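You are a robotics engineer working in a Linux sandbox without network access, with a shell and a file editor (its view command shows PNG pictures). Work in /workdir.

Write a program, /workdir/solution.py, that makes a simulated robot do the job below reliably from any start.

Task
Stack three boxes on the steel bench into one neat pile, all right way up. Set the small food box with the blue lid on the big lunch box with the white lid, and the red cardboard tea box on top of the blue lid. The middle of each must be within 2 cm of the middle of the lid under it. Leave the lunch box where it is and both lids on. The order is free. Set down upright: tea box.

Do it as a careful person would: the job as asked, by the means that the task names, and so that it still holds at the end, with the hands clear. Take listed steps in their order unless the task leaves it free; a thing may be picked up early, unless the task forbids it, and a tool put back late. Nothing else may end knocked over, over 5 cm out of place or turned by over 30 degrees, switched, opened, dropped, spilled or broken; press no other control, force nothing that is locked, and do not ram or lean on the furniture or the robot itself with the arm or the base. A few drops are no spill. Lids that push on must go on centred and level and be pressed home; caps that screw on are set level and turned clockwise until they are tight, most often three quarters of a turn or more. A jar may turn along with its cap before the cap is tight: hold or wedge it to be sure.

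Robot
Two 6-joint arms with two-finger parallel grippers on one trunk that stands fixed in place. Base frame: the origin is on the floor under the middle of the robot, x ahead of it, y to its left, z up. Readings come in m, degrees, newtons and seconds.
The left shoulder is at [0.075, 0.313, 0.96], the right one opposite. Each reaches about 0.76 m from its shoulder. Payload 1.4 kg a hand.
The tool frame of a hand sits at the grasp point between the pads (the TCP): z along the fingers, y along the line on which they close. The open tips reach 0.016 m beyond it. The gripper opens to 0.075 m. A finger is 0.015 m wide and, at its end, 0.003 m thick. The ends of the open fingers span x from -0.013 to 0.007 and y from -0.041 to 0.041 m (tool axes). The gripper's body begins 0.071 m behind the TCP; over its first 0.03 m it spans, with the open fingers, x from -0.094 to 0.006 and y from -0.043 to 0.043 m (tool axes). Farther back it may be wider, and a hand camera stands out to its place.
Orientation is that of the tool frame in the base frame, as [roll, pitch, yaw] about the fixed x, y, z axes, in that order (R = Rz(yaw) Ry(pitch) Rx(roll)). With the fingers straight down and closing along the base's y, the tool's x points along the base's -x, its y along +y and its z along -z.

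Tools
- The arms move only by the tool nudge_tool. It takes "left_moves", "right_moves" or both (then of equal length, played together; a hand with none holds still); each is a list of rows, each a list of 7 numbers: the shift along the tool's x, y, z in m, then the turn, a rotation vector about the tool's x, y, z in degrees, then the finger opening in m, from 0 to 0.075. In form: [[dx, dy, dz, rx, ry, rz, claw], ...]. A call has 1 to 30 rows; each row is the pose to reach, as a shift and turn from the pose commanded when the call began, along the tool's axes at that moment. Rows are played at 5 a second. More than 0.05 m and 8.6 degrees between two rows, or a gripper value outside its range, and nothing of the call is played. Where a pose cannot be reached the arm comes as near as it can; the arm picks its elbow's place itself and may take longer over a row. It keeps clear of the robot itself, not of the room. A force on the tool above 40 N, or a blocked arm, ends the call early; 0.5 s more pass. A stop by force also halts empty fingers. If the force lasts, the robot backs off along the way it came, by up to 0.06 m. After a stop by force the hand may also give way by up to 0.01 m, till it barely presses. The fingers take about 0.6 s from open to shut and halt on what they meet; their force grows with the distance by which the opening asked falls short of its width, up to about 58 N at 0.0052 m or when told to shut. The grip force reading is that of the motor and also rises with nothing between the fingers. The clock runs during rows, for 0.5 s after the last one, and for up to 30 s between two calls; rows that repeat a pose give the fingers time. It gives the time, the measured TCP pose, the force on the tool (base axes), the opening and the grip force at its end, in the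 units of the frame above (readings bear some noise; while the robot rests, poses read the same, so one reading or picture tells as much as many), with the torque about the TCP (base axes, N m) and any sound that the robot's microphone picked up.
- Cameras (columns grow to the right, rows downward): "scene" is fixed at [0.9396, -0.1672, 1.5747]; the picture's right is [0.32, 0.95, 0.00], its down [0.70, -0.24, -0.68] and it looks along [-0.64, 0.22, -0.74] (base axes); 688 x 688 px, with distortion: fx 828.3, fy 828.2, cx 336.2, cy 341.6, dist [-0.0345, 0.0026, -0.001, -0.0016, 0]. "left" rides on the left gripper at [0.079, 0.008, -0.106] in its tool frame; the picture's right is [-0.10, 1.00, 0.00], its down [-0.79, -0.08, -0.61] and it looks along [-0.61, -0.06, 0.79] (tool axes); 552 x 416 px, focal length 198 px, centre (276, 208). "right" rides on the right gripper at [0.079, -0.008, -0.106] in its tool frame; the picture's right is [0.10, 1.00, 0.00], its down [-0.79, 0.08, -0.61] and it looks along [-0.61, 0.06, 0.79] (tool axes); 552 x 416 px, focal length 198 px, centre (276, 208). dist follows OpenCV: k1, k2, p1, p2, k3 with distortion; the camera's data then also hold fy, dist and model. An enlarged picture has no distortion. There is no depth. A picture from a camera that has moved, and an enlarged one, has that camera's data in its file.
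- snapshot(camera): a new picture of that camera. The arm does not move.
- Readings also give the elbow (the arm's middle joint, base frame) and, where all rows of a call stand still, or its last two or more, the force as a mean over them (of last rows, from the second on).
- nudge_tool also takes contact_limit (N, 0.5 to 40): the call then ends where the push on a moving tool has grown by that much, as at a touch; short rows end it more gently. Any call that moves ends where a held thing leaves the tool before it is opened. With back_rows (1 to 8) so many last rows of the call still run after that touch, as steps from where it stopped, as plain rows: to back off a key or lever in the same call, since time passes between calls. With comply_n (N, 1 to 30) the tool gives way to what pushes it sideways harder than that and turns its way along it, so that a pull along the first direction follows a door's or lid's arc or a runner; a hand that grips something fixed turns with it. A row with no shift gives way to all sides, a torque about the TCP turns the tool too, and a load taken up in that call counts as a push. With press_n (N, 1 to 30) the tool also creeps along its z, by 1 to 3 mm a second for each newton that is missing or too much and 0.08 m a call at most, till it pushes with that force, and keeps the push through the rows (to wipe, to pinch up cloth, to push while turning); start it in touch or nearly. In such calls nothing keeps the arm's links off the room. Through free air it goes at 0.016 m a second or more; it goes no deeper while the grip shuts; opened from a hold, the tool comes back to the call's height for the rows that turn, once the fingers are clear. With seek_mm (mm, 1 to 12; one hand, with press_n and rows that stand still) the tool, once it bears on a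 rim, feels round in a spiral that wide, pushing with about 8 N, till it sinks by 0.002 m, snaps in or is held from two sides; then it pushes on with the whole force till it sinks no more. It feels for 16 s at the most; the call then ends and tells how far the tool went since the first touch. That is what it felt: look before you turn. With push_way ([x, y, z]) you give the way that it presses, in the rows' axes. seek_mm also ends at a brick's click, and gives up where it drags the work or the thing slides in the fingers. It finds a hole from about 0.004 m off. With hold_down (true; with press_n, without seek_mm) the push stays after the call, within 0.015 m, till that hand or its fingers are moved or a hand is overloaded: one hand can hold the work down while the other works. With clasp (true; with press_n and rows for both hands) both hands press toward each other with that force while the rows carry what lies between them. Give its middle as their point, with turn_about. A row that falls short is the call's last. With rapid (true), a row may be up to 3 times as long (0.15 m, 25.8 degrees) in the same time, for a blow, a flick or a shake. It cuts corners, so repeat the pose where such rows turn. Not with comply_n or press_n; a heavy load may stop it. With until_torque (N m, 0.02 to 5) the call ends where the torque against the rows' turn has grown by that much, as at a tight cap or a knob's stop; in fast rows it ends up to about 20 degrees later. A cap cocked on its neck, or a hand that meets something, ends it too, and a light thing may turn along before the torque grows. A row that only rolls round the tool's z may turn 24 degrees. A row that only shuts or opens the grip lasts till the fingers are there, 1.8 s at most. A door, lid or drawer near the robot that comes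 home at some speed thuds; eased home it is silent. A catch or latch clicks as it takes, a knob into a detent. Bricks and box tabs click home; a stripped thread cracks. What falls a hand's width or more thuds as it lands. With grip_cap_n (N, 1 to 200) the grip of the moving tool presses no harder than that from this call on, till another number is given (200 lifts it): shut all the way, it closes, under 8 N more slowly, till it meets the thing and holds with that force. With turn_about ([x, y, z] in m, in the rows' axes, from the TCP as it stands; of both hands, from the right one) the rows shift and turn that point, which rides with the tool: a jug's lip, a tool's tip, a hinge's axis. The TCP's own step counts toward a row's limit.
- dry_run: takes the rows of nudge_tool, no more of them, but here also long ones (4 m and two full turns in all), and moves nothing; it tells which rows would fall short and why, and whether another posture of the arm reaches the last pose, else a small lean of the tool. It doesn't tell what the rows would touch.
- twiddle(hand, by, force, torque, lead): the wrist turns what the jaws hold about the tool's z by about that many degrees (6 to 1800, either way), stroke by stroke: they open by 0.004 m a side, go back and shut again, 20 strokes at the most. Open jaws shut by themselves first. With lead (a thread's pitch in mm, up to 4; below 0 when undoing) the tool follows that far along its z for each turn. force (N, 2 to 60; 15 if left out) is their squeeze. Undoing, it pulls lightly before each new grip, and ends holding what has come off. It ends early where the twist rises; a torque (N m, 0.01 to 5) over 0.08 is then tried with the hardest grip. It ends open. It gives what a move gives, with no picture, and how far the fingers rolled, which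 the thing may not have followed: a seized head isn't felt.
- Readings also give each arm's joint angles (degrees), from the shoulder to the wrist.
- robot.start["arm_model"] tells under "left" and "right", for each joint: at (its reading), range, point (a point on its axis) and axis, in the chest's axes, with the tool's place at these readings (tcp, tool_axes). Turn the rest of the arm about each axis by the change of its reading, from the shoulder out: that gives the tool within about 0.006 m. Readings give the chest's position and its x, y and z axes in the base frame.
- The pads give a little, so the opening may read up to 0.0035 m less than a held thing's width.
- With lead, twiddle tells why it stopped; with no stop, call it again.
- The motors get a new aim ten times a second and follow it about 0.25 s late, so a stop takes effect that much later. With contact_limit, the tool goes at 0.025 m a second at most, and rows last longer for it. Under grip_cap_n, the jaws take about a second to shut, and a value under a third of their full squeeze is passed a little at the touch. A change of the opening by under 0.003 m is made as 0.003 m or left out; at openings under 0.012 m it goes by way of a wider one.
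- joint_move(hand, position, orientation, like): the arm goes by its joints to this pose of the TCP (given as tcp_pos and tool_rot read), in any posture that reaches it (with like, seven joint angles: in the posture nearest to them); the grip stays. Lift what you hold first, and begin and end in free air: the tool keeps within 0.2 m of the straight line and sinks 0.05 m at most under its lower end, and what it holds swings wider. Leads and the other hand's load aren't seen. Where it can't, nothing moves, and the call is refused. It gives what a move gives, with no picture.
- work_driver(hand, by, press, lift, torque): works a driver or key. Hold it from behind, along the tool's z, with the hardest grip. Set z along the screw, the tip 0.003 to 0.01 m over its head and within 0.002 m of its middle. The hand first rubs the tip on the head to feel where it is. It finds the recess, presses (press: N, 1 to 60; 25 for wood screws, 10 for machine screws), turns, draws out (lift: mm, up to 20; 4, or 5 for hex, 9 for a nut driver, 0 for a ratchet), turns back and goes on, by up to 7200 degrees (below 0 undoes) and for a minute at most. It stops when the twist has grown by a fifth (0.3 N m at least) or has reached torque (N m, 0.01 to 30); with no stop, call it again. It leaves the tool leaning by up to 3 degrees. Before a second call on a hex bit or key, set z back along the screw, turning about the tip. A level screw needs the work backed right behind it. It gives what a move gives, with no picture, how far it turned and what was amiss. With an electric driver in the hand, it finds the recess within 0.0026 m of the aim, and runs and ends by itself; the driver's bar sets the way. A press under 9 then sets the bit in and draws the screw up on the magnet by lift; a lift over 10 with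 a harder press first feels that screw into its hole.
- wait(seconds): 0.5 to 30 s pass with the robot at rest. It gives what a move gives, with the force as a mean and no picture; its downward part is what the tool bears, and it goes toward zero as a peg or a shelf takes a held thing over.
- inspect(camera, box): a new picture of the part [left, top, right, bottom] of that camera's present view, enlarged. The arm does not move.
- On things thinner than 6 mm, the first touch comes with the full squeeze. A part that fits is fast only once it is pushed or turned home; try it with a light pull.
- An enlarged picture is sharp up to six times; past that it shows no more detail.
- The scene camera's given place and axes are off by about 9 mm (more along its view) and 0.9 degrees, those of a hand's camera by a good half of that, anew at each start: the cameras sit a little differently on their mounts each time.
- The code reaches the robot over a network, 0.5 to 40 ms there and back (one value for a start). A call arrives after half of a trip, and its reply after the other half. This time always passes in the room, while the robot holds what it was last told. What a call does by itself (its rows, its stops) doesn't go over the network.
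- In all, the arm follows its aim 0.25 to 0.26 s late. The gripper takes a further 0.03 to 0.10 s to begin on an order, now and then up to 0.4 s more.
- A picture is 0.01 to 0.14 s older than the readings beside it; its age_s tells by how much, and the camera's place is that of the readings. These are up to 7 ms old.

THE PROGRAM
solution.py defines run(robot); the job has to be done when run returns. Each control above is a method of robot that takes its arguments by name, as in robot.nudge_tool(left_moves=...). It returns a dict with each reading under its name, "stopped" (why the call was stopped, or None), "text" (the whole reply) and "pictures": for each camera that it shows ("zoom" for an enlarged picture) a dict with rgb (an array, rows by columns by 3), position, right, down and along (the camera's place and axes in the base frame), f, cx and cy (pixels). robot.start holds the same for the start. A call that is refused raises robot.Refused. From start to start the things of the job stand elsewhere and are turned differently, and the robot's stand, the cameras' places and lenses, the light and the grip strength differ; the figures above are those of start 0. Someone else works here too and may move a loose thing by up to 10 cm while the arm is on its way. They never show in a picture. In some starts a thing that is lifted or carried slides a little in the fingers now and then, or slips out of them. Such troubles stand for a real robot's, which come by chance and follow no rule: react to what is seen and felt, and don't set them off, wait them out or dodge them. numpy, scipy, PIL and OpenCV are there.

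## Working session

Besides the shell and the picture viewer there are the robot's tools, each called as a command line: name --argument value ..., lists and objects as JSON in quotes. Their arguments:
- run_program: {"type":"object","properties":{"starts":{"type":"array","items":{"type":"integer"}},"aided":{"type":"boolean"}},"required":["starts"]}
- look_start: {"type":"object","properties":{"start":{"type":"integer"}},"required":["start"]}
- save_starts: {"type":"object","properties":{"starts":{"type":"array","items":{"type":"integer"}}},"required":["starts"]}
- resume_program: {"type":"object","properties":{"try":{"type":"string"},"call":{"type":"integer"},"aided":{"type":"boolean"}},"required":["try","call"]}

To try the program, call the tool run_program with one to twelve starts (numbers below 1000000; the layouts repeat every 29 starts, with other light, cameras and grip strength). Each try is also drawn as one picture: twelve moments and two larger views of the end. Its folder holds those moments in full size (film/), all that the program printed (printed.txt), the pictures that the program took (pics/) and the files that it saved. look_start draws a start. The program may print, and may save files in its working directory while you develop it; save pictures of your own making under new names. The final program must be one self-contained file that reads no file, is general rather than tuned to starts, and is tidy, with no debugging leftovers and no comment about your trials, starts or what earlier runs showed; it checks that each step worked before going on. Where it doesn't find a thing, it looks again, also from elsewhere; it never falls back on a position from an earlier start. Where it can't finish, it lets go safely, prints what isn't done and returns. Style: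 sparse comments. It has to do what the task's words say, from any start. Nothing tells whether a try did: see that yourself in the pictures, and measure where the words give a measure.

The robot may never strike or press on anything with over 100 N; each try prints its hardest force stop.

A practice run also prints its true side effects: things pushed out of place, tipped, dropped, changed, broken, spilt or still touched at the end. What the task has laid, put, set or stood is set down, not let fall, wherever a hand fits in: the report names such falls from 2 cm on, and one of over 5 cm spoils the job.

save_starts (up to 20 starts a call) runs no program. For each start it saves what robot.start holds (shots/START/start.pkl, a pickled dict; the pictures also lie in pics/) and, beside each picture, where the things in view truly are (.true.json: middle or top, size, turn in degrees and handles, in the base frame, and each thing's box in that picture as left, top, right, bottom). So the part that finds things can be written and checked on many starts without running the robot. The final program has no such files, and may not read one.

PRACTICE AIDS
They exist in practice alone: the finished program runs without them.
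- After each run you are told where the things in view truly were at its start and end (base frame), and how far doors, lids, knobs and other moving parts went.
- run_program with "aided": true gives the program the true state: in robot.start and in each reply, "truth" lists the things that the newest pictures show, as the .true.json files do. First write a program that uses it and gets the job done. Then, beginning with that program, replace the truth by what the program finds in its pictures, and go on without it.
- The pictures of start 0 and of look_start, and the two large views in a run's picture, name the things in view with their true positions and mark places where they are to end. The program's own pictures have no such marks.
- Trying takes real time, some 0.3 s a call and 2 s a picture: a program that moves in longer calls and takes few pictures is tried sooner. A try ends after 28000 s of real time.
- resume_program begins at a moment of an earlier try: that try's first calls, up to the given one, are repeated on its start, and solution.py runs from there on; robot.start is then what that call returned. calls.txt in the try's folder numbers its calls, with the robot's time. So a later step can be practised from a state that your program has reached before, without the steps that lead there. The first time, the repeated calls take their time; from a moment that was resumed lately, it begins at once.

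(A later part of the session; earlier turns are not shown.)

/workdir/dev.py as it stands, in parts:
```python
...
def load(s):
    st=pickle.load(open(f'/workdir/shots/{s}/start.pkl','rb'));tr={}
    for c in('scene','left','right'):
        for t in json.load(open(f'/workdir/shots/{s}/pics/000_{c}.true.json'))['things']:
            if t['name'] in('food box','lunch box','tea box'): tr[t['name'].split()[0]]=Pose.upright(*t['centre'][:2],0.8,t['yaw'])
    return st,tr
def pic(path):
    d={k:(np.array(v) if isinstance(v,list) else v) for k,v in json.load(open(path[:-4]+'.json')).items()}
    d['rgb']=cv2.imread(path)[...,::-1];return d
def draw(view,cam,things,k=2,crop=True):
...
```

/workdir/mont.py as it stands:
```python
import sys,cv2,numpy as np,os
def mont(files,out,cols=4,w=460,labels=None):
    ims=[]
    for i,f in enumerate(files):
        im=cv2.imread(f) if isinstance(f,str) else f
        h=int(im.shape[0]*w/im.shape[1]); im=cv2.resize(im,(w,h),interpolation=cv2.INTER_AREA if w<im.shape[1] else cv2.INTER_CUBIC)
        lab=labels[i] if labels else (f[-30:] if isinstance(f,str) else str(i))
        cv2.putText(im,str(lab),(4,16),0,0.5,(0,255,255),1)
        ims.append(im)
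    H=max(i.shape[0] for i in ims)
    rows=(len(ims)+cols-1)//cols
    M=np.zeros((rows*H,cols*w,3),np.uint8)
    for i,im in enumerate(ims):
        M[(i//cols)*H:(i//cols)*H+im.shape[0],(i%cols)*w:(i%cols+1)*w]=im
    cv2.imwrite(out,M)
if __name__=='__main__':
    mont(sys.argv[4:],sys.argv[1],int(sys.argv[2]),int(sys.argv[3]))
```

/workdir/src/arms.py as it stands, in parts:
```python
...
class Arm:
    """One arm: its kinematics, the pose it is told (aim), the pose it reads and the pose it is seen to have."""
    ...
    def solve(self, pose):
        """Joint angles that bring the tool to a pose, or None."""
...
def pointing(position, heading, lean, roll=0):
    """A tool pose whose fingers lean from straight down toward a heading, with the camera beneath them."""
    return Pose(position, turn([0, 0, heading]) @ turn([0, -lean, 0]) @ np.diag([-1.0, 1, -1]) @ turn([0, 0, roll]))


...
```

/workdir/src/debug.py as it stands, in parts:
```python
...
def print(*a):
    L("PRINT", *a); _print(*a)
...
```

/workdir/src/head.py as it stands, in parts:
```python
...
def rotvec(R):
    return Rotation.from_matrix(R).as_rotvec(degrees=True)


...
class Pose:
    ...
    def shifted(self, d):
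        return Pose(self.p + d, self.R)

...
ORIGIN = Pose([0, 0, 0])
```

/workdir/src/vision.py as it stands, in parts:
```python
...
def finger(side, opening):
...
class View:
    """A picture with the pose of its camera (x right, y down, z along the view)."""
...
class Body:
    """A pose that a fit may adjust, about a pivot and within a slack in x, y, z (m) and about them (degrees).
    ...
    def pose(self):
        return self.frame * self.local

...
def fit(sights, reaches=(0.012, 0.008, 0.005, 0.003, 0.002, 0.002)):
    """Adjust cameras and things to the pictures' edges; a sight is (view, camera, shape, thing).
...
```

```bash
cd /workdir; head -120 runs/013_start0/log.txt | cut -c1-200; cat runs/013_start1/log.txt runs/013_start3/log.txt
```

```text
   3.7 calibrate right True [  85.721   -5.972 -107.274]
   6.8 calibrate left True [  77.708    5.938 -101.223]
   8.4     search lunch box q 0.58 [ 0.494 -0.028  0.8  ] y91.8 t0.0
   8.4     search food box q 0.64 [0.483 0.2   0.8  ] y90.8 t0.0
   8.4     search tea box q 0.31 [ 0.51  -0.185  0.8  ] y179.0 t0.0
   8.4   scan ['lunch box', 'food box', 'tea box'] q [0.69 0.69 0.42] #0
   8.4 survey lunc [ 0.481 -0.028  0.8  ] y90.4 t0.0 | food [0.469 0.201 0.8  ] y90.4 t0.0 | tea  [ 0.498 -0.187  0.8  ] y178.9 t0.0 offsets inf inf RELERR [-2. -1.  0.] tilt 0/0 RELERR [0. 1. 0.] til
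   8.4       true food [0.48, 0.22, 0.83] y-90.0 t0 | tea  [0.509, -0.169, 0.839] y0.0 t0
   8.4 plan food box dip 16 heading 52
  14.2   go l 1 calls [0.373 0.203 0.975] miss [ 2.  0. -1.] lag [-0. -1. -3.] w 0.0438 F [-0.6, 0.7, 2.2]
  14.2     track food box q 0.84 [0.484 0.218 0.8  ] y-88.7 t0.0
  14.2 locate food box q [0.84] #1 [0.484 0.218 0.8  ] y-88.7 t0.0 off 25 err [-0. -0. -0.] [0.4 0.1 1.1]
  14.2       true food [0.48, 0.22, 0.83] y-90.0 t0 | tea  [0.509, -0.169, 0.839] y0.0 t0 | lunc [0.49, -0.01, 0.831] y-90.0 t0
  17.1   go l 2 calls [0.395 0.22  0.863] miss [ 1. -0.  1.] lag [2. 1. 2.] w 0.0438 F [-0.8, -1.4, -2.8]
  17.1     track food box q 0.76 [0.48 0.22 0.8 ] y-88.2 t0.0
  17.1 locate food box q [0.76] #2 [0.48 0.22 0.8 ] y-88.2 t0.0 off 6 err [-0. -0. -1.] [ 1.1 -0.2  2.2]
  17.1       true food [0.48, 0.22, 0.83] y-90.0 t0 | tea  [0.509, -0.169, 0.839] y0.0 t0 | lunc [0.49, -0.01, 0.831] y-90.0 t0
  18.2   go l 1 calls [0.406 0.221 0.863] miss [ 0. -0.  1.] lag [2. 0. 3.] w 0.0438 F [-0.6, -0.8, -3.3]
  18.2     track food box q 0.76 [0.48  0.217 0.8  ] y-87.5 t0.0
  18.2 locate food box q [0.76] #3 [0.48  0.217 0.8  ] y-87.5 t0.0 off 5 err [-0. -0. -1.] [ 1.2 -0.1  2. ]
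  18.2       true food [0.48, 0.22, 0.83] y-90.0 t0 | tea  [0.509, -0.169, 0.839] y0.0 t0 | lunc [0.49, -0.01, 0.831] y-90.0 t0
  19.2   go l 1 calls [0.41  0.218 0.864] miss [ 1. -0. -0.] lag [ 3. -0.  2.] w 0.0438 F [-1.0, 0.9, -1.9]
  20.7   go l 1 calls [0.432 0.218 0.869] miss [-1.  0. -5.] lag [ 2. -0. -3.] w 0.0438 F [-2.7, 0.6, 2.4]
  23.9 picked food box w 0.0174 q [-10.  29.   0. 152. -68.  46.  76.]
  25.4   go l 1 calls [0.43  0.217 0.907] miss [4. 0. 5.] lag [4. 1. 9.] w 0.0162 F [0.6, -0.4, -3.6]
  25.4 held food box q [0.48 0.45] #5 w 0.0162 drot [0.1 3.2 0.5] dp [6. 0. 4.] => [0.466 0.217 0.837] y-92.2 t16.7 dz 0 
  25.4       true food [0.48, 0.218, 0.867] y-94.0 t13 | tea  [0.509, -0.169, 0.839] y0.0 t0 | lunc [0.49, -0.01, 0.831] y-90.0 t0
  27.7   go l 1 calls [0.429 0.218 0.992] miss [ 1. -0.  3.] lag [ 4. -0. 12.] w 0.0162 F [0.8, -0.2, -3.2]
  32.0   go l 2 calls [0.39  0.007 0.974] miss [-0.  1.  3.] lag [ 3. -3. 17.] w 0.0162 F [1.0, 0.4, -4.8]
  32.0     track lunch box q 0.71 [ 0.495 -0.011  0.8  ] y90.2 t0.0
  32.0 locate lunch box q [0.71] #6 [ 0.495 -0.011  0.8  ] y90.2 t0.0 off 22 err [-0. -0. -7.] [-0.4 -0.1  3.4]
  32.0       true food [0.446, 0.01, 0.934] y-92.0 t8 | tea  [0.509, -0.169, 0.839] y0.0 t0 | lunc [0.49, -0.01, 0.831] y-90.0 t0
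  32.0     track lunch box q 0.64 [ 0.481 -0.028  0.8  ] y90.6 t0.0
  32.0 held food box q [0.64 0.53 0.71 0.64] #8 w 0.0162 drot [0.3 4.1 0.2] dp [-2.  0. -3.] => [0.434 0.014 0.902] y-91.1 t10.4 dz -7 RELERR [-13.   2.  -3.] tilt 10/8
  36.5   go l 3 calls [ 0.446 -0.012  0.961] miss [-1. -0. -2.] lag [ 2. -2. 18.] w 0.0162 F [-0.7, -0.2, -3.9]
  36.5     track lunch box q 0.68 [ 0.497 -0.011  0.8  ] y90.6 t0.0
  36.5 locate lunch box q [0.68] #9 [ 0.497 -0.011  0.8  ] y90.6 t0.0 off 2 err [ 0. -0. -7.] [-0.3 -0.2  3.3]
  36.5       true food [0.502, -0.011, 0.928] y-91.0 t6 | tea  [0.509, -0.169, 0.839] y0.0 t0 | lunc [0.49, -0.01, 0.831] y-90.0 t0
  36.5     track lunch box q 0.48 [ 0.539 -0.01   0.8  ] y90.5 t0.0
  36.5 held food box q [0.73 0.09 0.68 0.45] #11 w 0.0162 drot [ 0.3 -2.5 -0.1] dp [-1.  0.  4.] => [ 0.495 -0.006  0.895] y-83.0 t9.0 dz -7 RELERR [-10.   3.  -4.] tilt 9/6
  38.9   go l 1 calls [ 0.442 -0.007  0.961] miss [ 1.  1. -2.] lag [ 2. -1. 16.] w 0.0162 F [-1.5, -1.4, -2.6]
  38.9     track lunch box q 0.72 [ 0.496 -0.01   0.8  ] y90.6 t0.0
  38.9 locate lunch box q [0.72] #12 [ 0.496 -0.01   0.8  ] y90.6 t0.0 off 1 err [-0. -0. -7.] [-0.2 -0.2  3.2]
  38.9       true food [0.497, -0.013, 0.929] y-97.0 t6 | tea  [0.509, -0.169, 0.839] y0.0 t0 | lunc [0.49, -0.01, 0.831] y-90.0 t0
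  38.9     track lunch box q 0.54 [ 0.452 -0.01   0.8  ] y90.6 t0.0
  38.9 held food box q [0.73 0.48 0.72 0.58] #14 w 0.0162 drot [ 0.6 -0.2  0.2] dp [-3.  0.  4.] => [ 0.492 -0.006  0.895] y-91.7 t8.6 dz -7 RELERR [-7.  3. -5.] tilt 9/6
  41.0     shift [-1. -1. -5.] -> [441.9  -8.1 962.2] lag [ 1. -1. 10.] F [-0.9, -0.3, 0.3]
  41.0   lower to 0.9376
  42.8     shift [ -0.  -0. -19.] -> [442.6  -8.2 944.9] lag [ 1. -1.  9.] F [0.3, -0.6, 1.8]
  43.7     shift [-0. -0. -4.] -> [442.   -8.3 941.9] lag [ 1. -1.  8.] F [-0.1, -1.0, 1.3]
  44.8     shift [-0. -0. -4.] -> [442.3  -8.6 937.7] lag [ 1. -0.  8.] F [0.9, -0.1, 1.5]
  45.8     shift [-0. -0. -4.] -> [442.7  -8.6 933.9] lag [ 0. -0.  8.] F [0.2, -0.7, 2.1]
  46.9     shift [-0. -0. -4.] -> [442.3  -8.6 932.7] lag [ 1. -0.  5.] F [-0.5, -0.8, 1.6]
  48.0     shift [-0. -0. -4.] -> [442.4  -9.1 931.3] lag [1. 0. 2.] F [-0.1, -1.0, 1.0]
  49.8 set down food box [ 0.496 -0.009  0.866] y90.6 t0.0 tool [ 0.443 -0.009  0.931] y-129.7 t96.2 q [ 31.  30.   0. 139. -73.  81.  92.]
  51.8   go l 2 calls [ 0.431 -0.01   0.933] miss [-0.  0. -2.] lag [-1.  0.  3.] w 0.044 F [1.7, -0.4, -3.2]
  53.4   go l 1 calls [ 0.387 -0.01   0.944] miss [1. 0. 2.] lag [-0.  1.  5.] w 0.044 F [2.4, -0.4, -1.9]
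  56.9     track lunch box q 0.59 [ 0.488 -0.009  0.8  ] y90.4 t0.0
  56.9     track food box q 0.57 [ 0.507 -0.012  0.866] y84.9 t0.0
  56.9     track tea box q 0.26 [ 0.514 -0.167  0.8  ] y178.7 t0.0
  56.9   scan ['lunch box', 'food box', 'tea box'] q [0.59 0.57 0.41] #15
  56.9 survey lunc [ 0.489 -0.009  0.8  ] y90.4 t0.0 | food [ 0.507 -0.012  0.866] y84.9 t0.0 | tea  [ 0.514 -0.167  0.8  ] y178.8 t0.0 offsets 19 inf RELERR [ 9.  0. -0.] tilt 0/0 RELERR [-3.  0. -0.
  56.9       true food [0.499, -0.014, 0.896] y-96.0 t0 | tea  [0.509, -0.169, 0.839] y0.0 t0
  56.9 plan food box dip 12 heading 60
  60.6   go l 1 calls [ 0.412 -0.002  1.036] miss [ 0. -0.  3.] lag [-1.  1.  3.] w 0.044 F [4.1, -1.6, 0.1]
  60.6     track food box q 0.71 [ 0.503 -0.015  0.866] y-94.3 t0.0
  60.6 locate food box q [0.71] #16 [ 0.503 -0.015  0.866] y-94.3 t0.0 off 7 err [-0.  0. -6.] [-0.2 -0.2  2.4]
  60.6       true food [0.499, -0.014, 0.896] y-96.0 t0 | tea  [0.509, -0.169, 0.839] y0.0 t0 | lunc [0.49, -0.01, 0.831] y-90.0 t0
  62.6   go l 1 calls [ 0.412 -0.006  0.929] miss [ 1. -1.  0.] lag [-1. -0. -4.] w 0.044 F [0.8, -0.1, 2.2]
  62.6     track food box q 0.89 [ 0.506 -0.014  0.866] y-97.9 t0.0
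  62.6 locate food box q [0.89] #17 [ 0.506 -0.014  0.866] y-97.9 t0.0 off 10 err [-0.  0. -5.] [-0.7 -0.7  3.3]
  62.6       true food [0.499, -0.014, 0.896] y-96.0 t0 | tea  [0.509, -0.169, 0.839] y0.0 t0 | lunc [0.49, -0.01, 0.831] y-90.0 t0
  64.7   go l 2 calls [ 0.432 -0.002  0.93 ] miss [-0. -0. -1.] lag [ 2.  0. -4.] w 0.044 F [-3.1, 0.6, 2.4]
  64.7     track food box q 0.89 [ 0.505 -0.012  0.866] y-98.1 t0.0
  64.7 locate food box q [0.89] #18 [ 0.505 -0.012  0.866] y-98.1 t0.0 off 3 err [-0.  0. -5.] [-0.6 -0.7  3.3]
  64.7       true food [0.499, -0.014, 0.896] y-96.0 t0 | tea  [0.509, -0.169, 0.839] y0.0 t0 | lunc [0.49, -0.01, 0.831] y-90.0 t0
  65.8   go l 1 calls [ 0.436 -0.001  0.928] miss [0. 1. 1.] lag [ 2. -0. -4.] w 0.044 F [-3.2, 1.1, 1.7]
  67.3   go l 1 calls [ 0.455 -0.004  0.929] miss [ 1.  1. -0.] lag [ 3.  1. -4.] w 0.044 F [-3.4, 1.7, 1.7]
  70.4 picked food box w 0.0168 q [ 29.  27.   0. 136. -64.  80.  92.]
  73.8   go l 2 calls [ 0.457 -0.005  0.969] miss [-1. -1. -0.] lag [ 3. -2. 20.] w 0.0164 F [0.3, 0.4, -3.3]
  73.8 held food box q [0.75 0.5 ] #20 w 0.0164 drot [  0.  -10.7  -0.1] dp [5. 0. 5.] => [ 0.499 -0.004  0.904] y-88.8 t13.4 dz -0 
  73.8       true food [0.507, -0.013, 0.93] y-94.0 t9 | tea  [0.509, -0.169, 0.839] y0.0 t0 | lunc [0.491, -0.01, 0.831] y-90.0 t0
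  75.2   go l 1 calls [ 0.458 -0.005  0.988] miss [-0.  0.  2.] lag [ 3. -2. 20.] w 0.0164 F [0.2, 1.2, -2.8]
  78.8   go l 3 calls [0.399 0.032 0.976] miss [ 1. -1.  2.] lag [ 1. -0. 13.] w 0.0164 F [1.4, -0.7, -4.3]
  78.8     track lunch box q 0.71 [ 0.497 -0.008  0.8  ] y90.7 t0.0
  78.8 locate lunch box q [0.71] #21 [ 0.497 -0.008  0.8  ] y90.7 t0.0 off 9 err [ 0. -0. -7.] [-0.3 -0.6  3.2]
  78.8       true food [0.45, 0.02, 0.938] y-95.0 t5 | tea  [0.509, -0.169, 0.839] y0.0 t0 | lunc [0.491, -0.01, 0.831] y-90.0 t0
  78.8     track lunch box q 0.65 [ 0.497 -0.008  0.8  ] y90.3 t0.0
  78.8 held food box q [0.44 0.78 0.71 0.65] #23 w 0.0164 drot [ 4.7 -8.8  4.2] dp [ 4. -0.  7.] => [0.455 0.026 0.908] y-91.6 t5.7 dz -7 RELERR [-2.  1.  0.] tilt 6/5
  83.3   go l 3 calls [ 0.444 -0.     0.961] miss [-1.  1. -1.] lag [ 3. -2. 19.] w 0.0164 F [-0.2, 0.4, -3.7]
  83.3     track lunch box q 0.72 [ 0.495 -0.011  0.8  ] y90.3 t0.0
  83.3 locate lunch box q [0.72] #24 [ 0.495 -0.011  0.8  ] y90.3 t0.0 off 5 err [-1.  0. -8.] [-0.  -0.4  3. ]
  83.3       true food [0.494, -0.008, 0.922] y-93.0 t10 | tea  [0.509, -0.169, 0.839] y0.0 t0 | lunc [0.491, -0.01, 0.831] y-90.0 t0
  83.3     track lunch box q 0.59 [ 0.49  -0.008  0.8  ] y90.1 t0.0
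  83.3 held food box q [0.75 0.62 0.69 0.6 ] #26 w 0.0164 drot [  0.6 -10.    0.7] dp [5. 0. 5.] => [ 0.486 -0.002  0.889] y-88.4 t13.6 dz -8 RELERR [-7.  2. -3.] tilt 14/10
  86.8   go l 2 calls [ 0.444 -0.001  0.958] miss [ 1. -0.  2.] lag [0. 0. 8.] w 0.0164 F [0.4, -0.8, 2.0]
  86.8     track lunch box q 0.80 [ 0.498 -0.009  0.8  ] y91.4 t0.0
  86.8 locate lunch box q [0.8] #27 [ 0.498 -0.009  0.8  ] y91.4 t0.0 off 4 err [ 1. -0. -7.] [-0.  -1.   2.9]
  86.8       true food [0.494, -0.012, 0.926] y-95.0 t6 | tea  [0.509, -0.169, 0.839] y0.0 t0 | lunc [0.491, -0.01, 0.831] y-90.0 t0
  86.8     track lunch box q 0.65 [ 0.488 -0.009  0.8  ] y90.2 t0.0
  86.8 held food box q [0.75 0.48 0.78 0.61] #29 w 0.0164 drot [ 0.6 -9.5  0.4] dp [4. 0. 6.] => [ 0.491 -0.005  0.892] y-90.5 t8.5 dz -7 RELERR [-5.  2. -4.] tilt 8/6
  88.7     shift [ 0.  0. -5.] -> [443.1  -0.2 954. ] lag [ 0. -0.  8.] F [0.5, -0.5, 2.1]
  88.7   lower to 0.9380
  90.0     shift [ -0.  -0. -10.] -> [442.2   0.2 943.5] lag [ 1. -1.  8.] F [-1.3, -0.5, 1.8]
  91.1     shift [-0. -0. -4.] -> [442.6  -0.1 940.3] lag [ 1. -0.  7.] F [0.4, -0.3, 1.9]
  92.1     shift [-0. -0. -4.] -> [442.7  -0.1 935.5] lag [ 1. -0.  8.] F [0.8, -0.5, 0.9]
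  93.0     shift [-0. -0. -4.] -> [443.2  -0.2 934. ] lag [ 0. -0.  6.] F [0.5, -1.5, 1.6]
  94.1     shift [-0. -0. -4.] -> [443.2  -0.5 933. ] lag [0. 0. 3.] F [-0.2, -0.5, 3.3]
  95.9 set down food box [ 0.497 -0.008  0.866] y90.3 t0.0 tool [ 0.443 -0.001  0.931] y-130.0 t96.7 q [ 29.  29.   0. 140. -72.  78.  93.]
  97.9   go l 2 calls [ 0.431 -0.001  0.933] miss [-0. -0. -2.] lag [-1.  0.  2.] w 0.0436 F [1.6, -0.3, -1.2]
  99.5   go l 1 calls [ 0.389 -0.001  0.943] miss [-0. -1.  3.] lag [-1. -0.  5.] w 0.0436 F [2.5, -0.6, -2.4]
 103.0     track lunch box q 0.63 [ 0.489 -0.008  0.8  ] y90.2 t0.0
 103.0     track food box q 0.58 [ 0.503 -0.01   0.866] y87.2 t0.0
 103.0     track tea box q 0.29 [ 0.514 -0.169  0.8  ] y-178.6 t0.0
 103.0   scan ['lunch box', 'food box', 'tea box'] q [0.61 0.58 0.43] #30
 103.0 survey lunc [ 0.489 -0.008  0.8  ] y90.2 t0.0 | food [ 0.503 -0.01   0.866] y87.2 t0.0 | tea  [ 0.514 -0.169  0.8  ] y-178.5 t0.0 offsets 14 inf RELERR [10. -0. -0.] tilt 0/0 RELERR [-3. -2. -0
 103.0       true food [0.495, -0.012, 0.896] y-93.0 t0 | tea  [0.509, -0.169, 0.839] y0.0 t0
 103.0 plan food box dip 12 heading 60
 106.7   go l 1 calls [ 0.408 -0.004  1.039] miss [-0.  0. -0.] lag [-1.  2.  2.] w 0.0436 F [3.8, -0.6, 0.1]
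 106.7     track food box q 0.73 [ 0.499 -0.012  0.866] y-91.5 t0.0
   3.7 calibrate right True [  80.199   -7.296 -106.448]
   6.7 calibrate left False [  79.39     7.326 -106.508]
   6.7 PRINT Not done: the left arm can't reach.
   6.0 calibrate right False [  78.771   -6.845 -106.746]
   6.0 PRINT Not done: the right arm can't reach.
```

```bash
cd /workdir; python mont.py v/a.jpg 4 360 runs/013_start0/fit_0{04,05,07,08,10,11,15,30}.jpg; ls runs/013_start1/pics runs/013_start3/pics | grep png | tr '\n' ' '; python mont.py v/b.jpg 2 552 runs/013_start1/pics/00[1-9]_left.png runs/013_start3/pics/00[1-9]_right.png; grep -v "track\|shift\|search" runs/013_start0/log.txt | awk '$1>190' | head -60 | cut -c1-190
```

```text
000_left.png 000_right.png 000_scene.png 004_right.png 008_left.png 000_left.png 000_right.png 000_scene.png 006_right.png  190.4   go l 2 calls [ 0.428 -0.008  0.934] miss [-0.  0. -4.] lag [-1. -0.  2.] w 0.0438 F [1.3, -0.5, -2.7]
 191.9   go l 1 calls [ 0.384 -0.007  0.942] miss [-0. -0.  3.] lag [-1. -0.  5.] w 0.0438 F [2.6, -0.1, -3.5]
 195.5   scan ['lunch box', 'food box', 'tea box'] q [0.63 0.56 0.43] #57
 195.5 survey lunc [ 0.489 -0.012  0.8  ] y89.8 t0.0 | food [ 0.5   -0.014  0.866] y90.6 t0.0 | tea  [ 0.513 -0.172  0.8  ] y-178.5 t0.0 offsets 11 inf RELERR [10. -0. -0.] tilt 0/0 RELERR [
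 195.5       true food [0.493, -0.012, 0.896] y-90.0 t0 | tea  [0.509, -0.169, 0.839] y0.0 t0
 195.5 plan tea box dip 40 heading 0
 200.0   go r 1 calls [ 0.424 -0.174  0.987] miss [ 1. -1.  1.] lag [-0.  0. -3.] w 0.075 F [2.4, -0.5, 1.9]
 200.0 locate tea box q [0.75] #58 [ 0.498 -0.178  0.8  ] y1.9 t0.0 off 17 err [0. 0. 3.] [-1.2 -0.   1.4]
 200.0       true food [0.493, -0.012, 0.896] y-90.0 t0 | tea  [0.509, -0.169, 0.839] y0.0 t0 | lunc [0.492, -0.01, 0.831] y-91.0 t0
 201.8   go r 1 calls [ 0.413 -0.179  0.907] miss [-0. -1. -1.] lag [-1. -1. -3.] w 0.075 F [-0.7, -0.7, 1.4]
 201.8 locate tea box q [0.8] #59 [ 0.507 -0.174  0.8  ] y2.0 t0.0 off 10 err [-0.  0. 11.] [-1.7 -0.1  2.4]
 201.8       true food [0.493, -0.012, 0.896] y-90.0 t0 | tea  [0.509, -0.169, 0.839] y0.0 t0 | lunc [0.492, -0.01, 0.831] y-91.0 t0
 206.8   go r 5 calls [ 0.438 -0.177  0.886] miss [2. 1. 4.] lag [3. 1. 5.] w 0.075 F [-0.3, 0.5, -1.9]
 206.8 locate tea box q [0.78] #60 [ 0.511 -0.173  0.8  ] y2.5 t0.0 off 6 err [ 0.  0. 11.] [-1.7 -0.5  2.6]
 206.8       true food [0.493, -0.012, 0.896] y-90.0 t0 | tea  [0.509, -0.169, 0.839] y0.0 t0 | lunc [0.492, -0.01, 0.831] y-91.0 t0
 208.7   go r 2 calls [ 0.455 -0.175  0.883] miss [-2. -0.  1.] lag [ 2. -0.  0.] w 0.075 F [-3.3, -1.0, -0.4]
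 210.9   go r 1 calls [ 0.482 -0.175  0.853] miss [1. 1. 5.] lag [4. 1. 1.] w 0.075 F [-3.1, -0.1, 1.5]
 213.8 picked tea box w 0.065 q [ 22.  20.   0. 126. -14. 106.  10.]
 216.4   go r 2 calls [ 0.486 -0.174  0.885] miss [-2. -1. -2.] lag [ 9.  3. 14.] w 0.065 F [-1.3, 0.3, -3.9]
 216.4 held tea box q [0.64 0.4 ] #62 w 0.065 drot [-1.  -2.1 -1.1] dp [-4.  1. -2.] => [ 0.514 -0.173  0.82 ] y3.8 t1.3 dz 0 
 216.4       true food [0.493, -0.012, 0.896] y-90.0 t0 | tea  [0.511, -0.167, 0.867] y2.0 t3 | lunc [0.492, -0.01, 0.831] y-91.0 t0
 219.7   go r 1 calls [ 0.484 -0.173  1.018] miss [ 2. -2.  3.] lag [ 5.  1. 17.] w 0.065 F [-3.4, -2.5, -6.2]
 228.5   go r 5 calls [ 0.501 -0.079  1.023] miss [ 0. -0.  1.] lag [-0.  5. 12.] w 0.065 F [-1.2, 0.6, -2.7]
 228.5 locate FAILED food box [0.35] #63
 228.5       true food [0.493, -0.012, 0.896] y-90.0 t0 | tea  [0.5, -0.048, 1.008] y87.0 t7 | lunc [0.492, -0.01, 0.831] y-91.0 t0
 230.1 TEXT right hand out of reach, approached as far as the arm can: row 2 (row 2: joint 4 at its end (1 is at the shoulder); short by 0.008 m and 1.0 degrees)
 231.0 TEXT right hand out of reach, approached as far as the arm can: row 2 (row 2: joint 4 at its end (1 is at the shoulder); short by 0.007 m and 0.0 degrees)
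 231.9   go r 3 calls [ 0.501 -0.078  1.053] miss [ 1. -1. -3.] lag [ 7.  3. 22.] w 0.065 F [6.0, 0.8, 1.7]
 231.9 held tea box q [0.55 0.74] #65 w 0.065 drot [ 4.2  0.1 -2.7] dp [-2.  0. -4.] => [ 0.506 -0.056  0.997] y86.7 t5.1 dz 0 
 231.9       true food [0.493, -0.012, 0.896] y-90.0 t0 | tea  [0.495, -0.049, 1.034] y87.0 t7 | lunc [0.492, -0.01, 0.831] y-91.0 t0
 232.9 TEXT right hand out of reach, approached as far as the arm can: row 1 (row 1: joint 4 at its end (1 is at the shoulder); short by 0.01 m and 1.0 degrees)
 233.7 TEXT right hand out of reach, approached as far as the arm can: row 1 (row 1: joint 4 at its end (1 is at the shoulder); short by 0.005 m and 0.0 degrees)
 236.5   go r 5 calls [ 0.502 -0.079  1.054] miss [ 1.  1. 11.] lag [ 9.  4. 36.] w 0.065 F [-7.9, -1.5, -6.3]
 246.6   go r 2 calls [ 0.443 -0.182  0.892] miss [ 0.  2. -4.] lag [-11.  -2. -18.] w 0.075 F [-1.2, -1.4, 2.3]
 249.1   go r 1 calls [ 0.386 -0.184  0.963] miss [ -3.   2. -10.] lag [-6.  0. -6.] w 0.075 F [0.6, -1.5, -2.4]
 252.5 PRINT Trying again: the right arm was stopped (it fell short).
 252.5   scan ['lunch box', 'food box', 'tea box'] q [0.53 0.59 0.5 ] #66
 252.5 survey lunc [ 0.505 -0.004  0.8  ] y89.3 t0.0 | food [0.562 0.027 0.866] y94.5 t0.0 | tea  [ 0.499 -0.166  0.8  ] y8.0 t0.0 offsets 65 inf RELERR [-8. -6. -3.] tilt 0/0 RELERR [-1. -2
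 252.5       true food [0.557, 0.027, 0.899] y-86.0 t0 | tea  [0.495, -0.163, 0.839] y7.0 t0
 252.5 plan food box dip 12 heading 60
 258.1   go l 1 calls [0.465 0.021 1.037] miss [1. 0. 2.] lag [ 1.  0. -4.] w 0.0438 F [-0.4, 0.3, 2.4]
 258.1 locate food box q [0.86] #67 [0.562 0.028 0.866] y-85.7 t0.0 off 2 err [-0.  0. -7.] [-0.6 -0.1  3.1]
 258.1       true food [0.557, 0.027, 0.899] y-86.0 t0 | tea  [0.495, -0.163, 0.839] y7.0 t0 | lunc [0.503, -0.002, 0.831] y-87.0 t0
 260.1   go l 1 calls [0.474 0.022 0.929] miss [-2.  1. -0.] lag [-2.  1. -4.] w 0.0438 F [-0.8, -0.1, 2.3]
 260.1 locate food box q [0.88] #68 [0.565 0.03  0.866] y-87.8 t0.0 off 7 err [-0.  0. -7.] [-0.8 -0.4  3.3]
 260.1       true food [0.557, 0.027, 0.899] y-86.0 t0 | tea  [0.495, -0.163, 0.839] y7.0 t0 | lunc [0.503, -0.002, 0.831] y-87.0 t0
 262.1   go l 2 calls [0.491 0.029 0.93 ] miss [-1.  0. -1.] lag [ 1. -1. -3.] w 0.0438 F [-2.2, 0.1, 0.3]
 262.1 locate food box q [0.87] #69 [0.559 0.031 0.866] y-87.9 t0.0 off 6 err [-0.  0. -8.] [-0.4 -0.4  3.4]
 262.1       true food [0.557, 0.027, 0.899] y-86.0 t0 | tea  [0.495, -0.163, 0.839] y7.0 t0 | lunc [0.503, -0.002, 0.831] y-87.0 t0
 265.0   go l 3 calls [0.49  0.03  0.931] miss [-1. -0. -2.] lag [-1.  1.  1.] w 0.0438 F [2.1, -1.5, -2.8]
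 266.5   go l 1 calls [0.506 0.031 0.934] miss [ 3. -0. -5.] lag [ 2.  0. -4.] w 0.0438 F [-4.1, 0.7, 0.5]
 270.1 picked food box w 0.0164 q [ 25.  28.   0. 131. -59.  87.  93.]
 272.9   go l 2 calls [0.508 0.03  0.97 ] miss [-0. -0.  0.] lag [ 3. -1. 21.] w 0.0164 F [0.0, 0.8, -4.9]
 272.9 held food box q [0.75 0.53] #71 w 0.0164 drot [ 0.1 -2.4  0.1] dp [2. 0. 3.] => [0.55  0.036 0.908] y-86.4 t14.1 dz -0 
 272.9       true food [0.558, 0.029, 0.933] y-87.0 t11 | tea  [0.495, -0.163, 0.839] y7.0 t0 | lunc [0.503, -0.002, 0.831] y-87.0 t0
 274.1   go l 1 calls [0.509 0.03  0.988] miss [-0.  0.  3.] lag [ 3. -1. 21.] w 0.0164 F [0.3, 0.5, -4.3]
 277.2   go l 2 calls [0.409 0.027 0.975] miss [0. 0. 2.] lag [ 1. -0. 12.] w 0.0164 F [3.1, -0.4, -3.4]
 277.2 locate lunch box q [0.73] #72 [ 0.507 -0.003  0.8  ] y92.2 t0.0 off 8 err [ 0. -0. -6.] [-0.5  0.2  3.3]
 277.2       true food [0.463, 0.021, 0.936] y-91.0 t6 | tea  [0.495, -0.163, 0.839] y7.0 t0 | lunc [0.503, -0.002, 0.831] y-87.0 t0
 277.2 held food box q [0.76 0.42 0.73 0.64] #74 w 0.0164 drot [ 0.5 -2.9  0.8] dp [ 1. -0.  7.] => [0.462 0.025 0.904] y-90.2 t8.1 dz -6 RELERR [-2.  1. -2.] tilt 8/6
```

View /workdir/v/a.jpg

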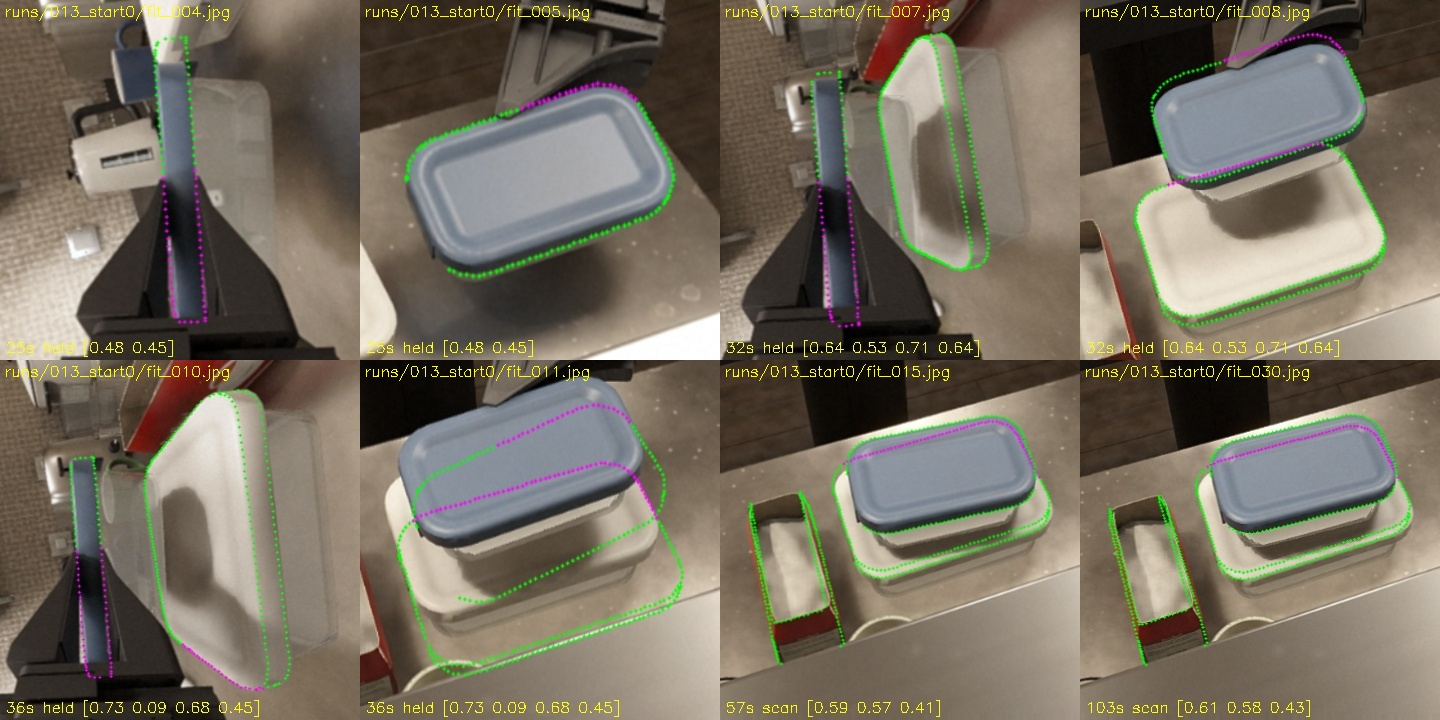

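View /workdir/v/b.jpg

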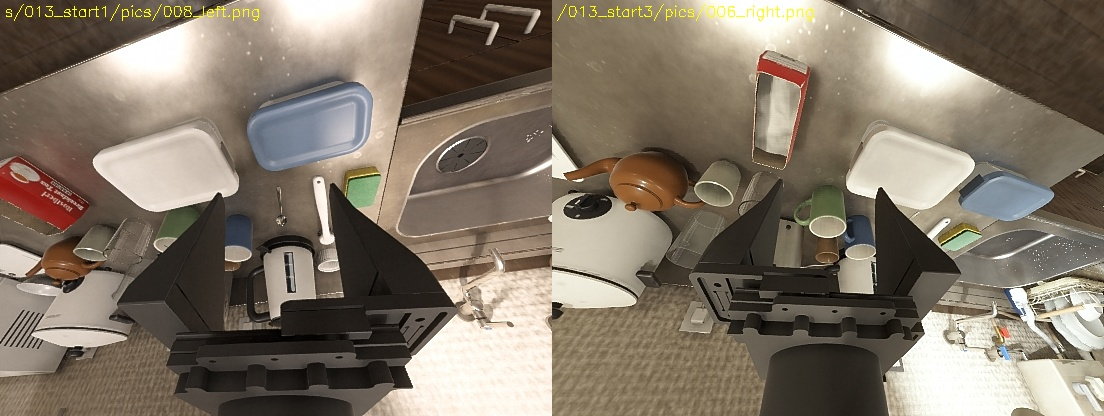

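```bash
cd /workdir; cat > t11.py <<'E'
from dev import *
ims=[]
for run,hand,f in [('013_start1','left','008'),('013_start3','right','006'),('013_start1','right','004'),('013_start0','left','008')]:
    s=int(run.split('start')[1]);st,tr=load(s)
    class R: pass
    r=R();r.start=st;a=Arm(r,hand)
    v=View(pic(f'runs/{run}/pics/{f}_{hand}.png'))
    for dz in(0,-.008,.008):
        cam=Body(a.mount.shifted(a.mount.R[:,2]*dz),[0.005]*3+[0.6]*3,likeliest=a.mount)
        q=fit([(v,cam,finger(sd,0.075),Body(ORIGIN)) for sd in(-1,1)])
        print(run,hand,v.f,np.round(q,2),np.round((cam.pose.p-a.mount.p)*1000,1),np.round(rotvec(cam.pose.R@a.mount.R.T),1))
        if dz==0: ims.append(draw(v,cam.pose,[(finger(sd,0.075),ORIGIN) for sd in(-1,1)]))
mont(ims,'v/a.jpg',2,600)
E
python t11.py
```

```text
013_start1 left [198. 198.] [0.4  0.69] [-2.9  0.3  6. ] [-0.   0.1 -0. ]
013_start1 left [198. 198.] [0.4  0.69] [-2.9  0.3  6. ] [-0.   0.1 -0. ]
013_start1 left [198. 198.] [0.4  0.69] [-2.9  0.3  6. ] [-0.   0.1 -0. ]
013_start3 right [198. 198.] [0.49 0.7 ] [ 3.1 -2.4 -6.6] [-0.1 -0.   0.2]
013_start3 right [198. 198.] [0.49 0.7 ] [ 3.1 -2.4 -6.6] [-0.1 -0.   0.2]
013_start3 right [198. 198.] [0.49 0.7 ] [ 3.1 -2.4 -6.6] [-0.1 -0.   0.2]
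013_start1 right [198. 198.] [0.52 0.63] [0.5 1.3 0.3] [-0.1  0.1 -0. ]
013_start1 right [198. 198.] [0.52 0.63] [0.5 1.3 0.3] [-0.1  0.1 -0. ]
013_start1 right [198. 198.] [0.52 0.63] [0.5 1.3 0.3] [-0.1  0.1 -0. ]
013_start0 left [198. 198.] [0.55 0.7 ] [-1.7 -2.2  5.2] [0.1 0.1 0.1]
013_start0 left [198. 198.] [0.55 0.7 ] [-1.7 -2.2  5.2] [0.1 0.1 0.1]
013_start0 left [198. 198.] [0.55 0.7 ] [-1.7 -2.2  5.2] [0.1 0.1 0.1]
```

View /workdir/v/a.jpg

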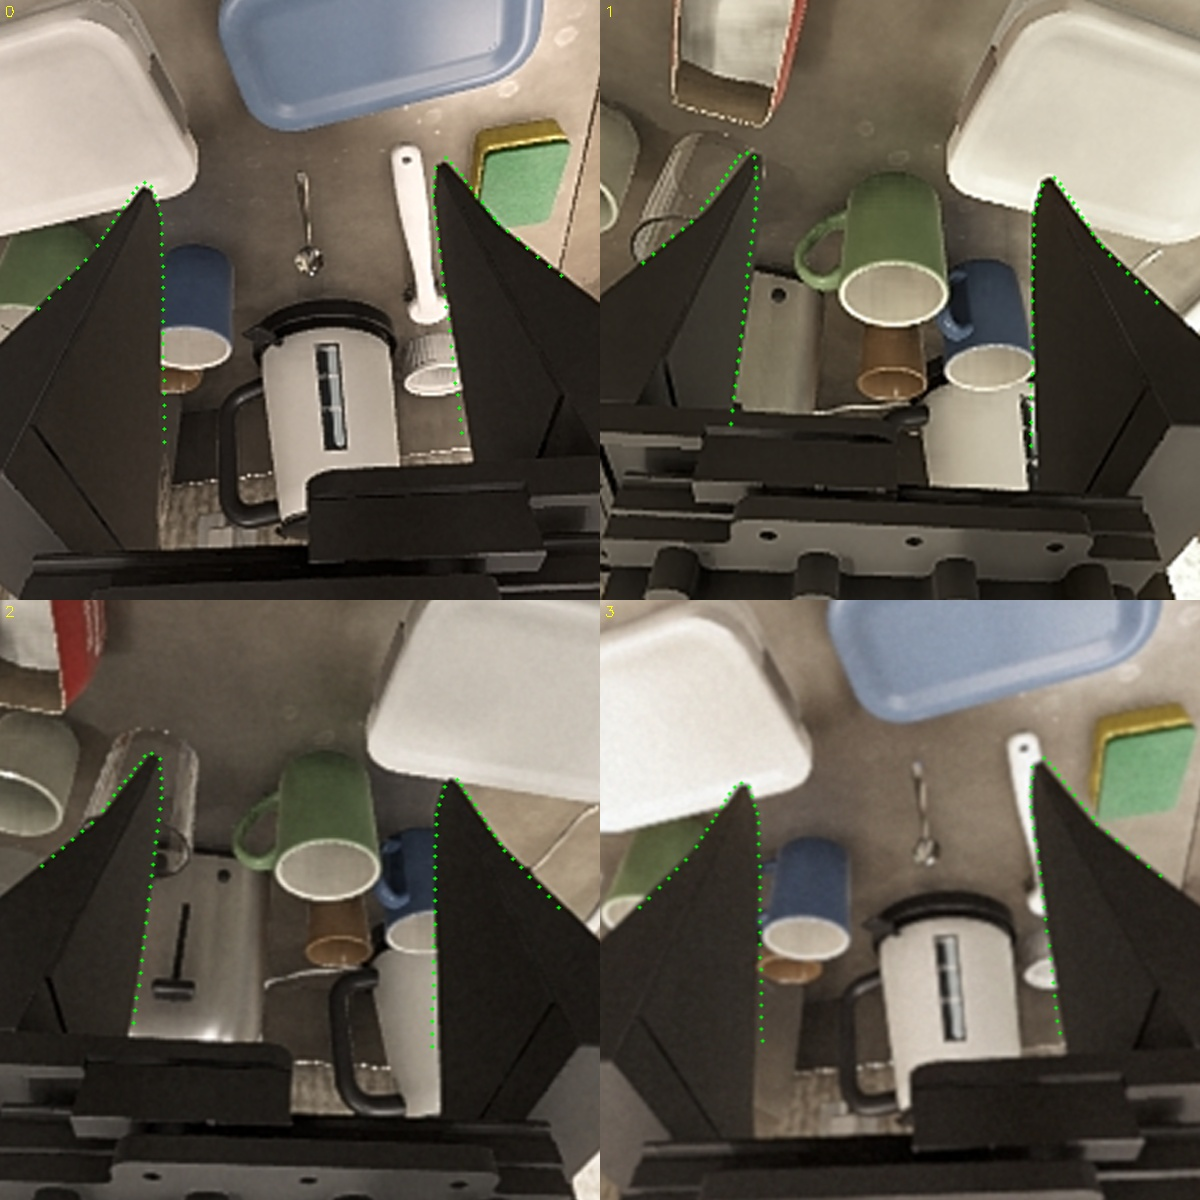

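```bash
cd /workdir; cat > t12.py <<'E'
from dev import *
class R: pass
st,tr=load(0);r=R();r.start=st;a=Arm(r,'right');l=Arm(r,'left');print(a.range.T)
def top(arm,f,zs):
    ok=[z for z in zs if arm.solve(f(z)) is not None]
    return '%3d-%3d'%(1000*(min(ok)-.8),1000*(max(ok)-.8)) if ok else '   -   '
zs=np.arange(0.9,1.2,0.015)
print('tea need 180-235')
for x,y in[(0.36,-0.01),(0.44,-0.06),(0.44,0.04),(0.49,-0.01),(0.54,-0.06),(0.54,0.04),(0.6,0),(0.54,0.12)]:
    print(x,y,' | '.join(' '.join(top(a,lambda z:pointing([x,y-0.028,z],h,ln),zs) for ln in(42,50,58,66)) for h in(90,75)))
print('food need 125-180')
zs=np.arange(0.85,1.1,0.015)
for x,y in[(0.36,-0.01),(0.44,-0.06),(0.44,0.04),(0.49,-0.01),(0.54,-0.06),(0.6,0),(0.44,-0.14),(0.54,-0.14)]:
    print(x,y,' | '.join(' '.join(top(l,lambda z:pointing([x-0.05,y,z],h,90-d,-90),zs) for d in(6,12,20)) for h in(-30,-38)))
E
python t12.py; for s in 0 1 2 3 4 5 6 7 8 9 10 11 12 13 14 15 16 17 18 19 20 21 23 24 25 27 28; do python - <<E
import json
t={x['name']:x for x in json.load(open('/workdir/shots/$s/pics/000_scene.true.json'))['things']}
print($s,t['lunch box']['centre'][:2],t.get('tea box',{}).get('centre',[0,0])[:2],end=' ; ')
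E
done
```

```text
[[-146.  -86.   25.  -86.    4. -116.]
 [ 171.  116.  173.   86.  176.  116.]]
tea need 180-235
0.36 -0.01  99-325  99-355  99-385  99-385 |  99-355  99-385  99-385  99-385
0.44 -0.06  99-265  99-295  99-325  99-355 |  99-325  99-355  99-385  99-385
0.44 0.04  99-265  99-295  99-325  99-370 |  99-295  99-340  99-370  99-385
0.49 -0.01  99-219  99-250  99-280  99-325 |  99-265  99-310  99-340  99-385
0.54 -0.06  99-160  99-190  99-205  99-235 |  99-219  99-250  99-295  99-340
0.54 0.04  99- 99  99-145  99-190  99-235 |  99-175  99-219  99-280  99-325
0.6 0    -       -       -     99- 99 |    -     99-130  99-190  99-250
0.54 0.12    -       -     99-130  99-205 |    -     99-160  99-219  99-280
food need 125-180
0.36 -0.01 140-290  94-290  49-290 | 140-290 109-290  49-290
0.44 -0.06  94-290  49-290  49-290 |  94-290  49-290  49-290
0.44 0.04 140-290  94-290  49-290 | 140-290  79-290  49-290
0.49 -0.01  94-290  49-290  49-290 |  79-290  49-290  49-290
0.54 -0.06  49-290  49-290  49-290 |  49-290  49-290  49-290
0.6 0  49-290  49-290  49-290 |  49-290  49-290  49-290
0.44 -0.14  49-290  49-290  49-290 |  49-290  49-290  49-290
0.54 -0.14  49-290  49-290  49-290 |  49-290  49-290  49-290
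0 [0.49, -0.01] [0.509, -0.169] ; 1 [0.49, -0.01] [0.478, -0.315] ; 2 [0.44, -0.01] [0.407, -0.264] ; 3 [0.49, -0.01] [0.47, -0.247] ; 4 [0.49, -0.01] [0.491, -0.295] ; 5 [0.44, -0.01] [0.382, -0.176] ; 6 [0.49, -0.01] [0.426, -0.291] ; 7 [0.49, -0.01] [0.479, -0.185] ; 8 [0.49, 0.04] [0.481, -0.25] ; 9 [0.49, 0.04] [0.408, -0.271] ; 10 [0.49, 0.04] [0.457, -0.2] ; 11 [0.44, -0.01] [0.44, -0.215] ; 12 [0.54, 0.04] [0.49, -0.176] ; 13 [0.44, -0.01] [0.366, -0.186] ; 14 [0.49, -0.01] [0.442, -0.176] ; 15 [0.49, 0.04] [0.493, -0.171] ; 16 [0.49, -0.01] [0.505, -0.318] ; 17 [0.54, 0.04] [0.452, -0.224] ; 18 [0.49, 0.04] [0.485, -0.15] ; 19 [0.44, -0.01] [0.459, -0.209] ; 20 [0.44, -0.01] [0.428, -0.272] ; 21 [0.49, -0.01] [0.494, -0.16] ; 23 [0.49, -0.06] [0.398, -0.254] ; 24 [0.49, -0.01] [0.469, -0.196] ; 25 [0.49, 0.04] [0.508, -0.225] ; 27 [0.44, -0.06] [0.396, -0.387] ; 28 [0.49, -0.06] [0.387, -0.31] ; 
```

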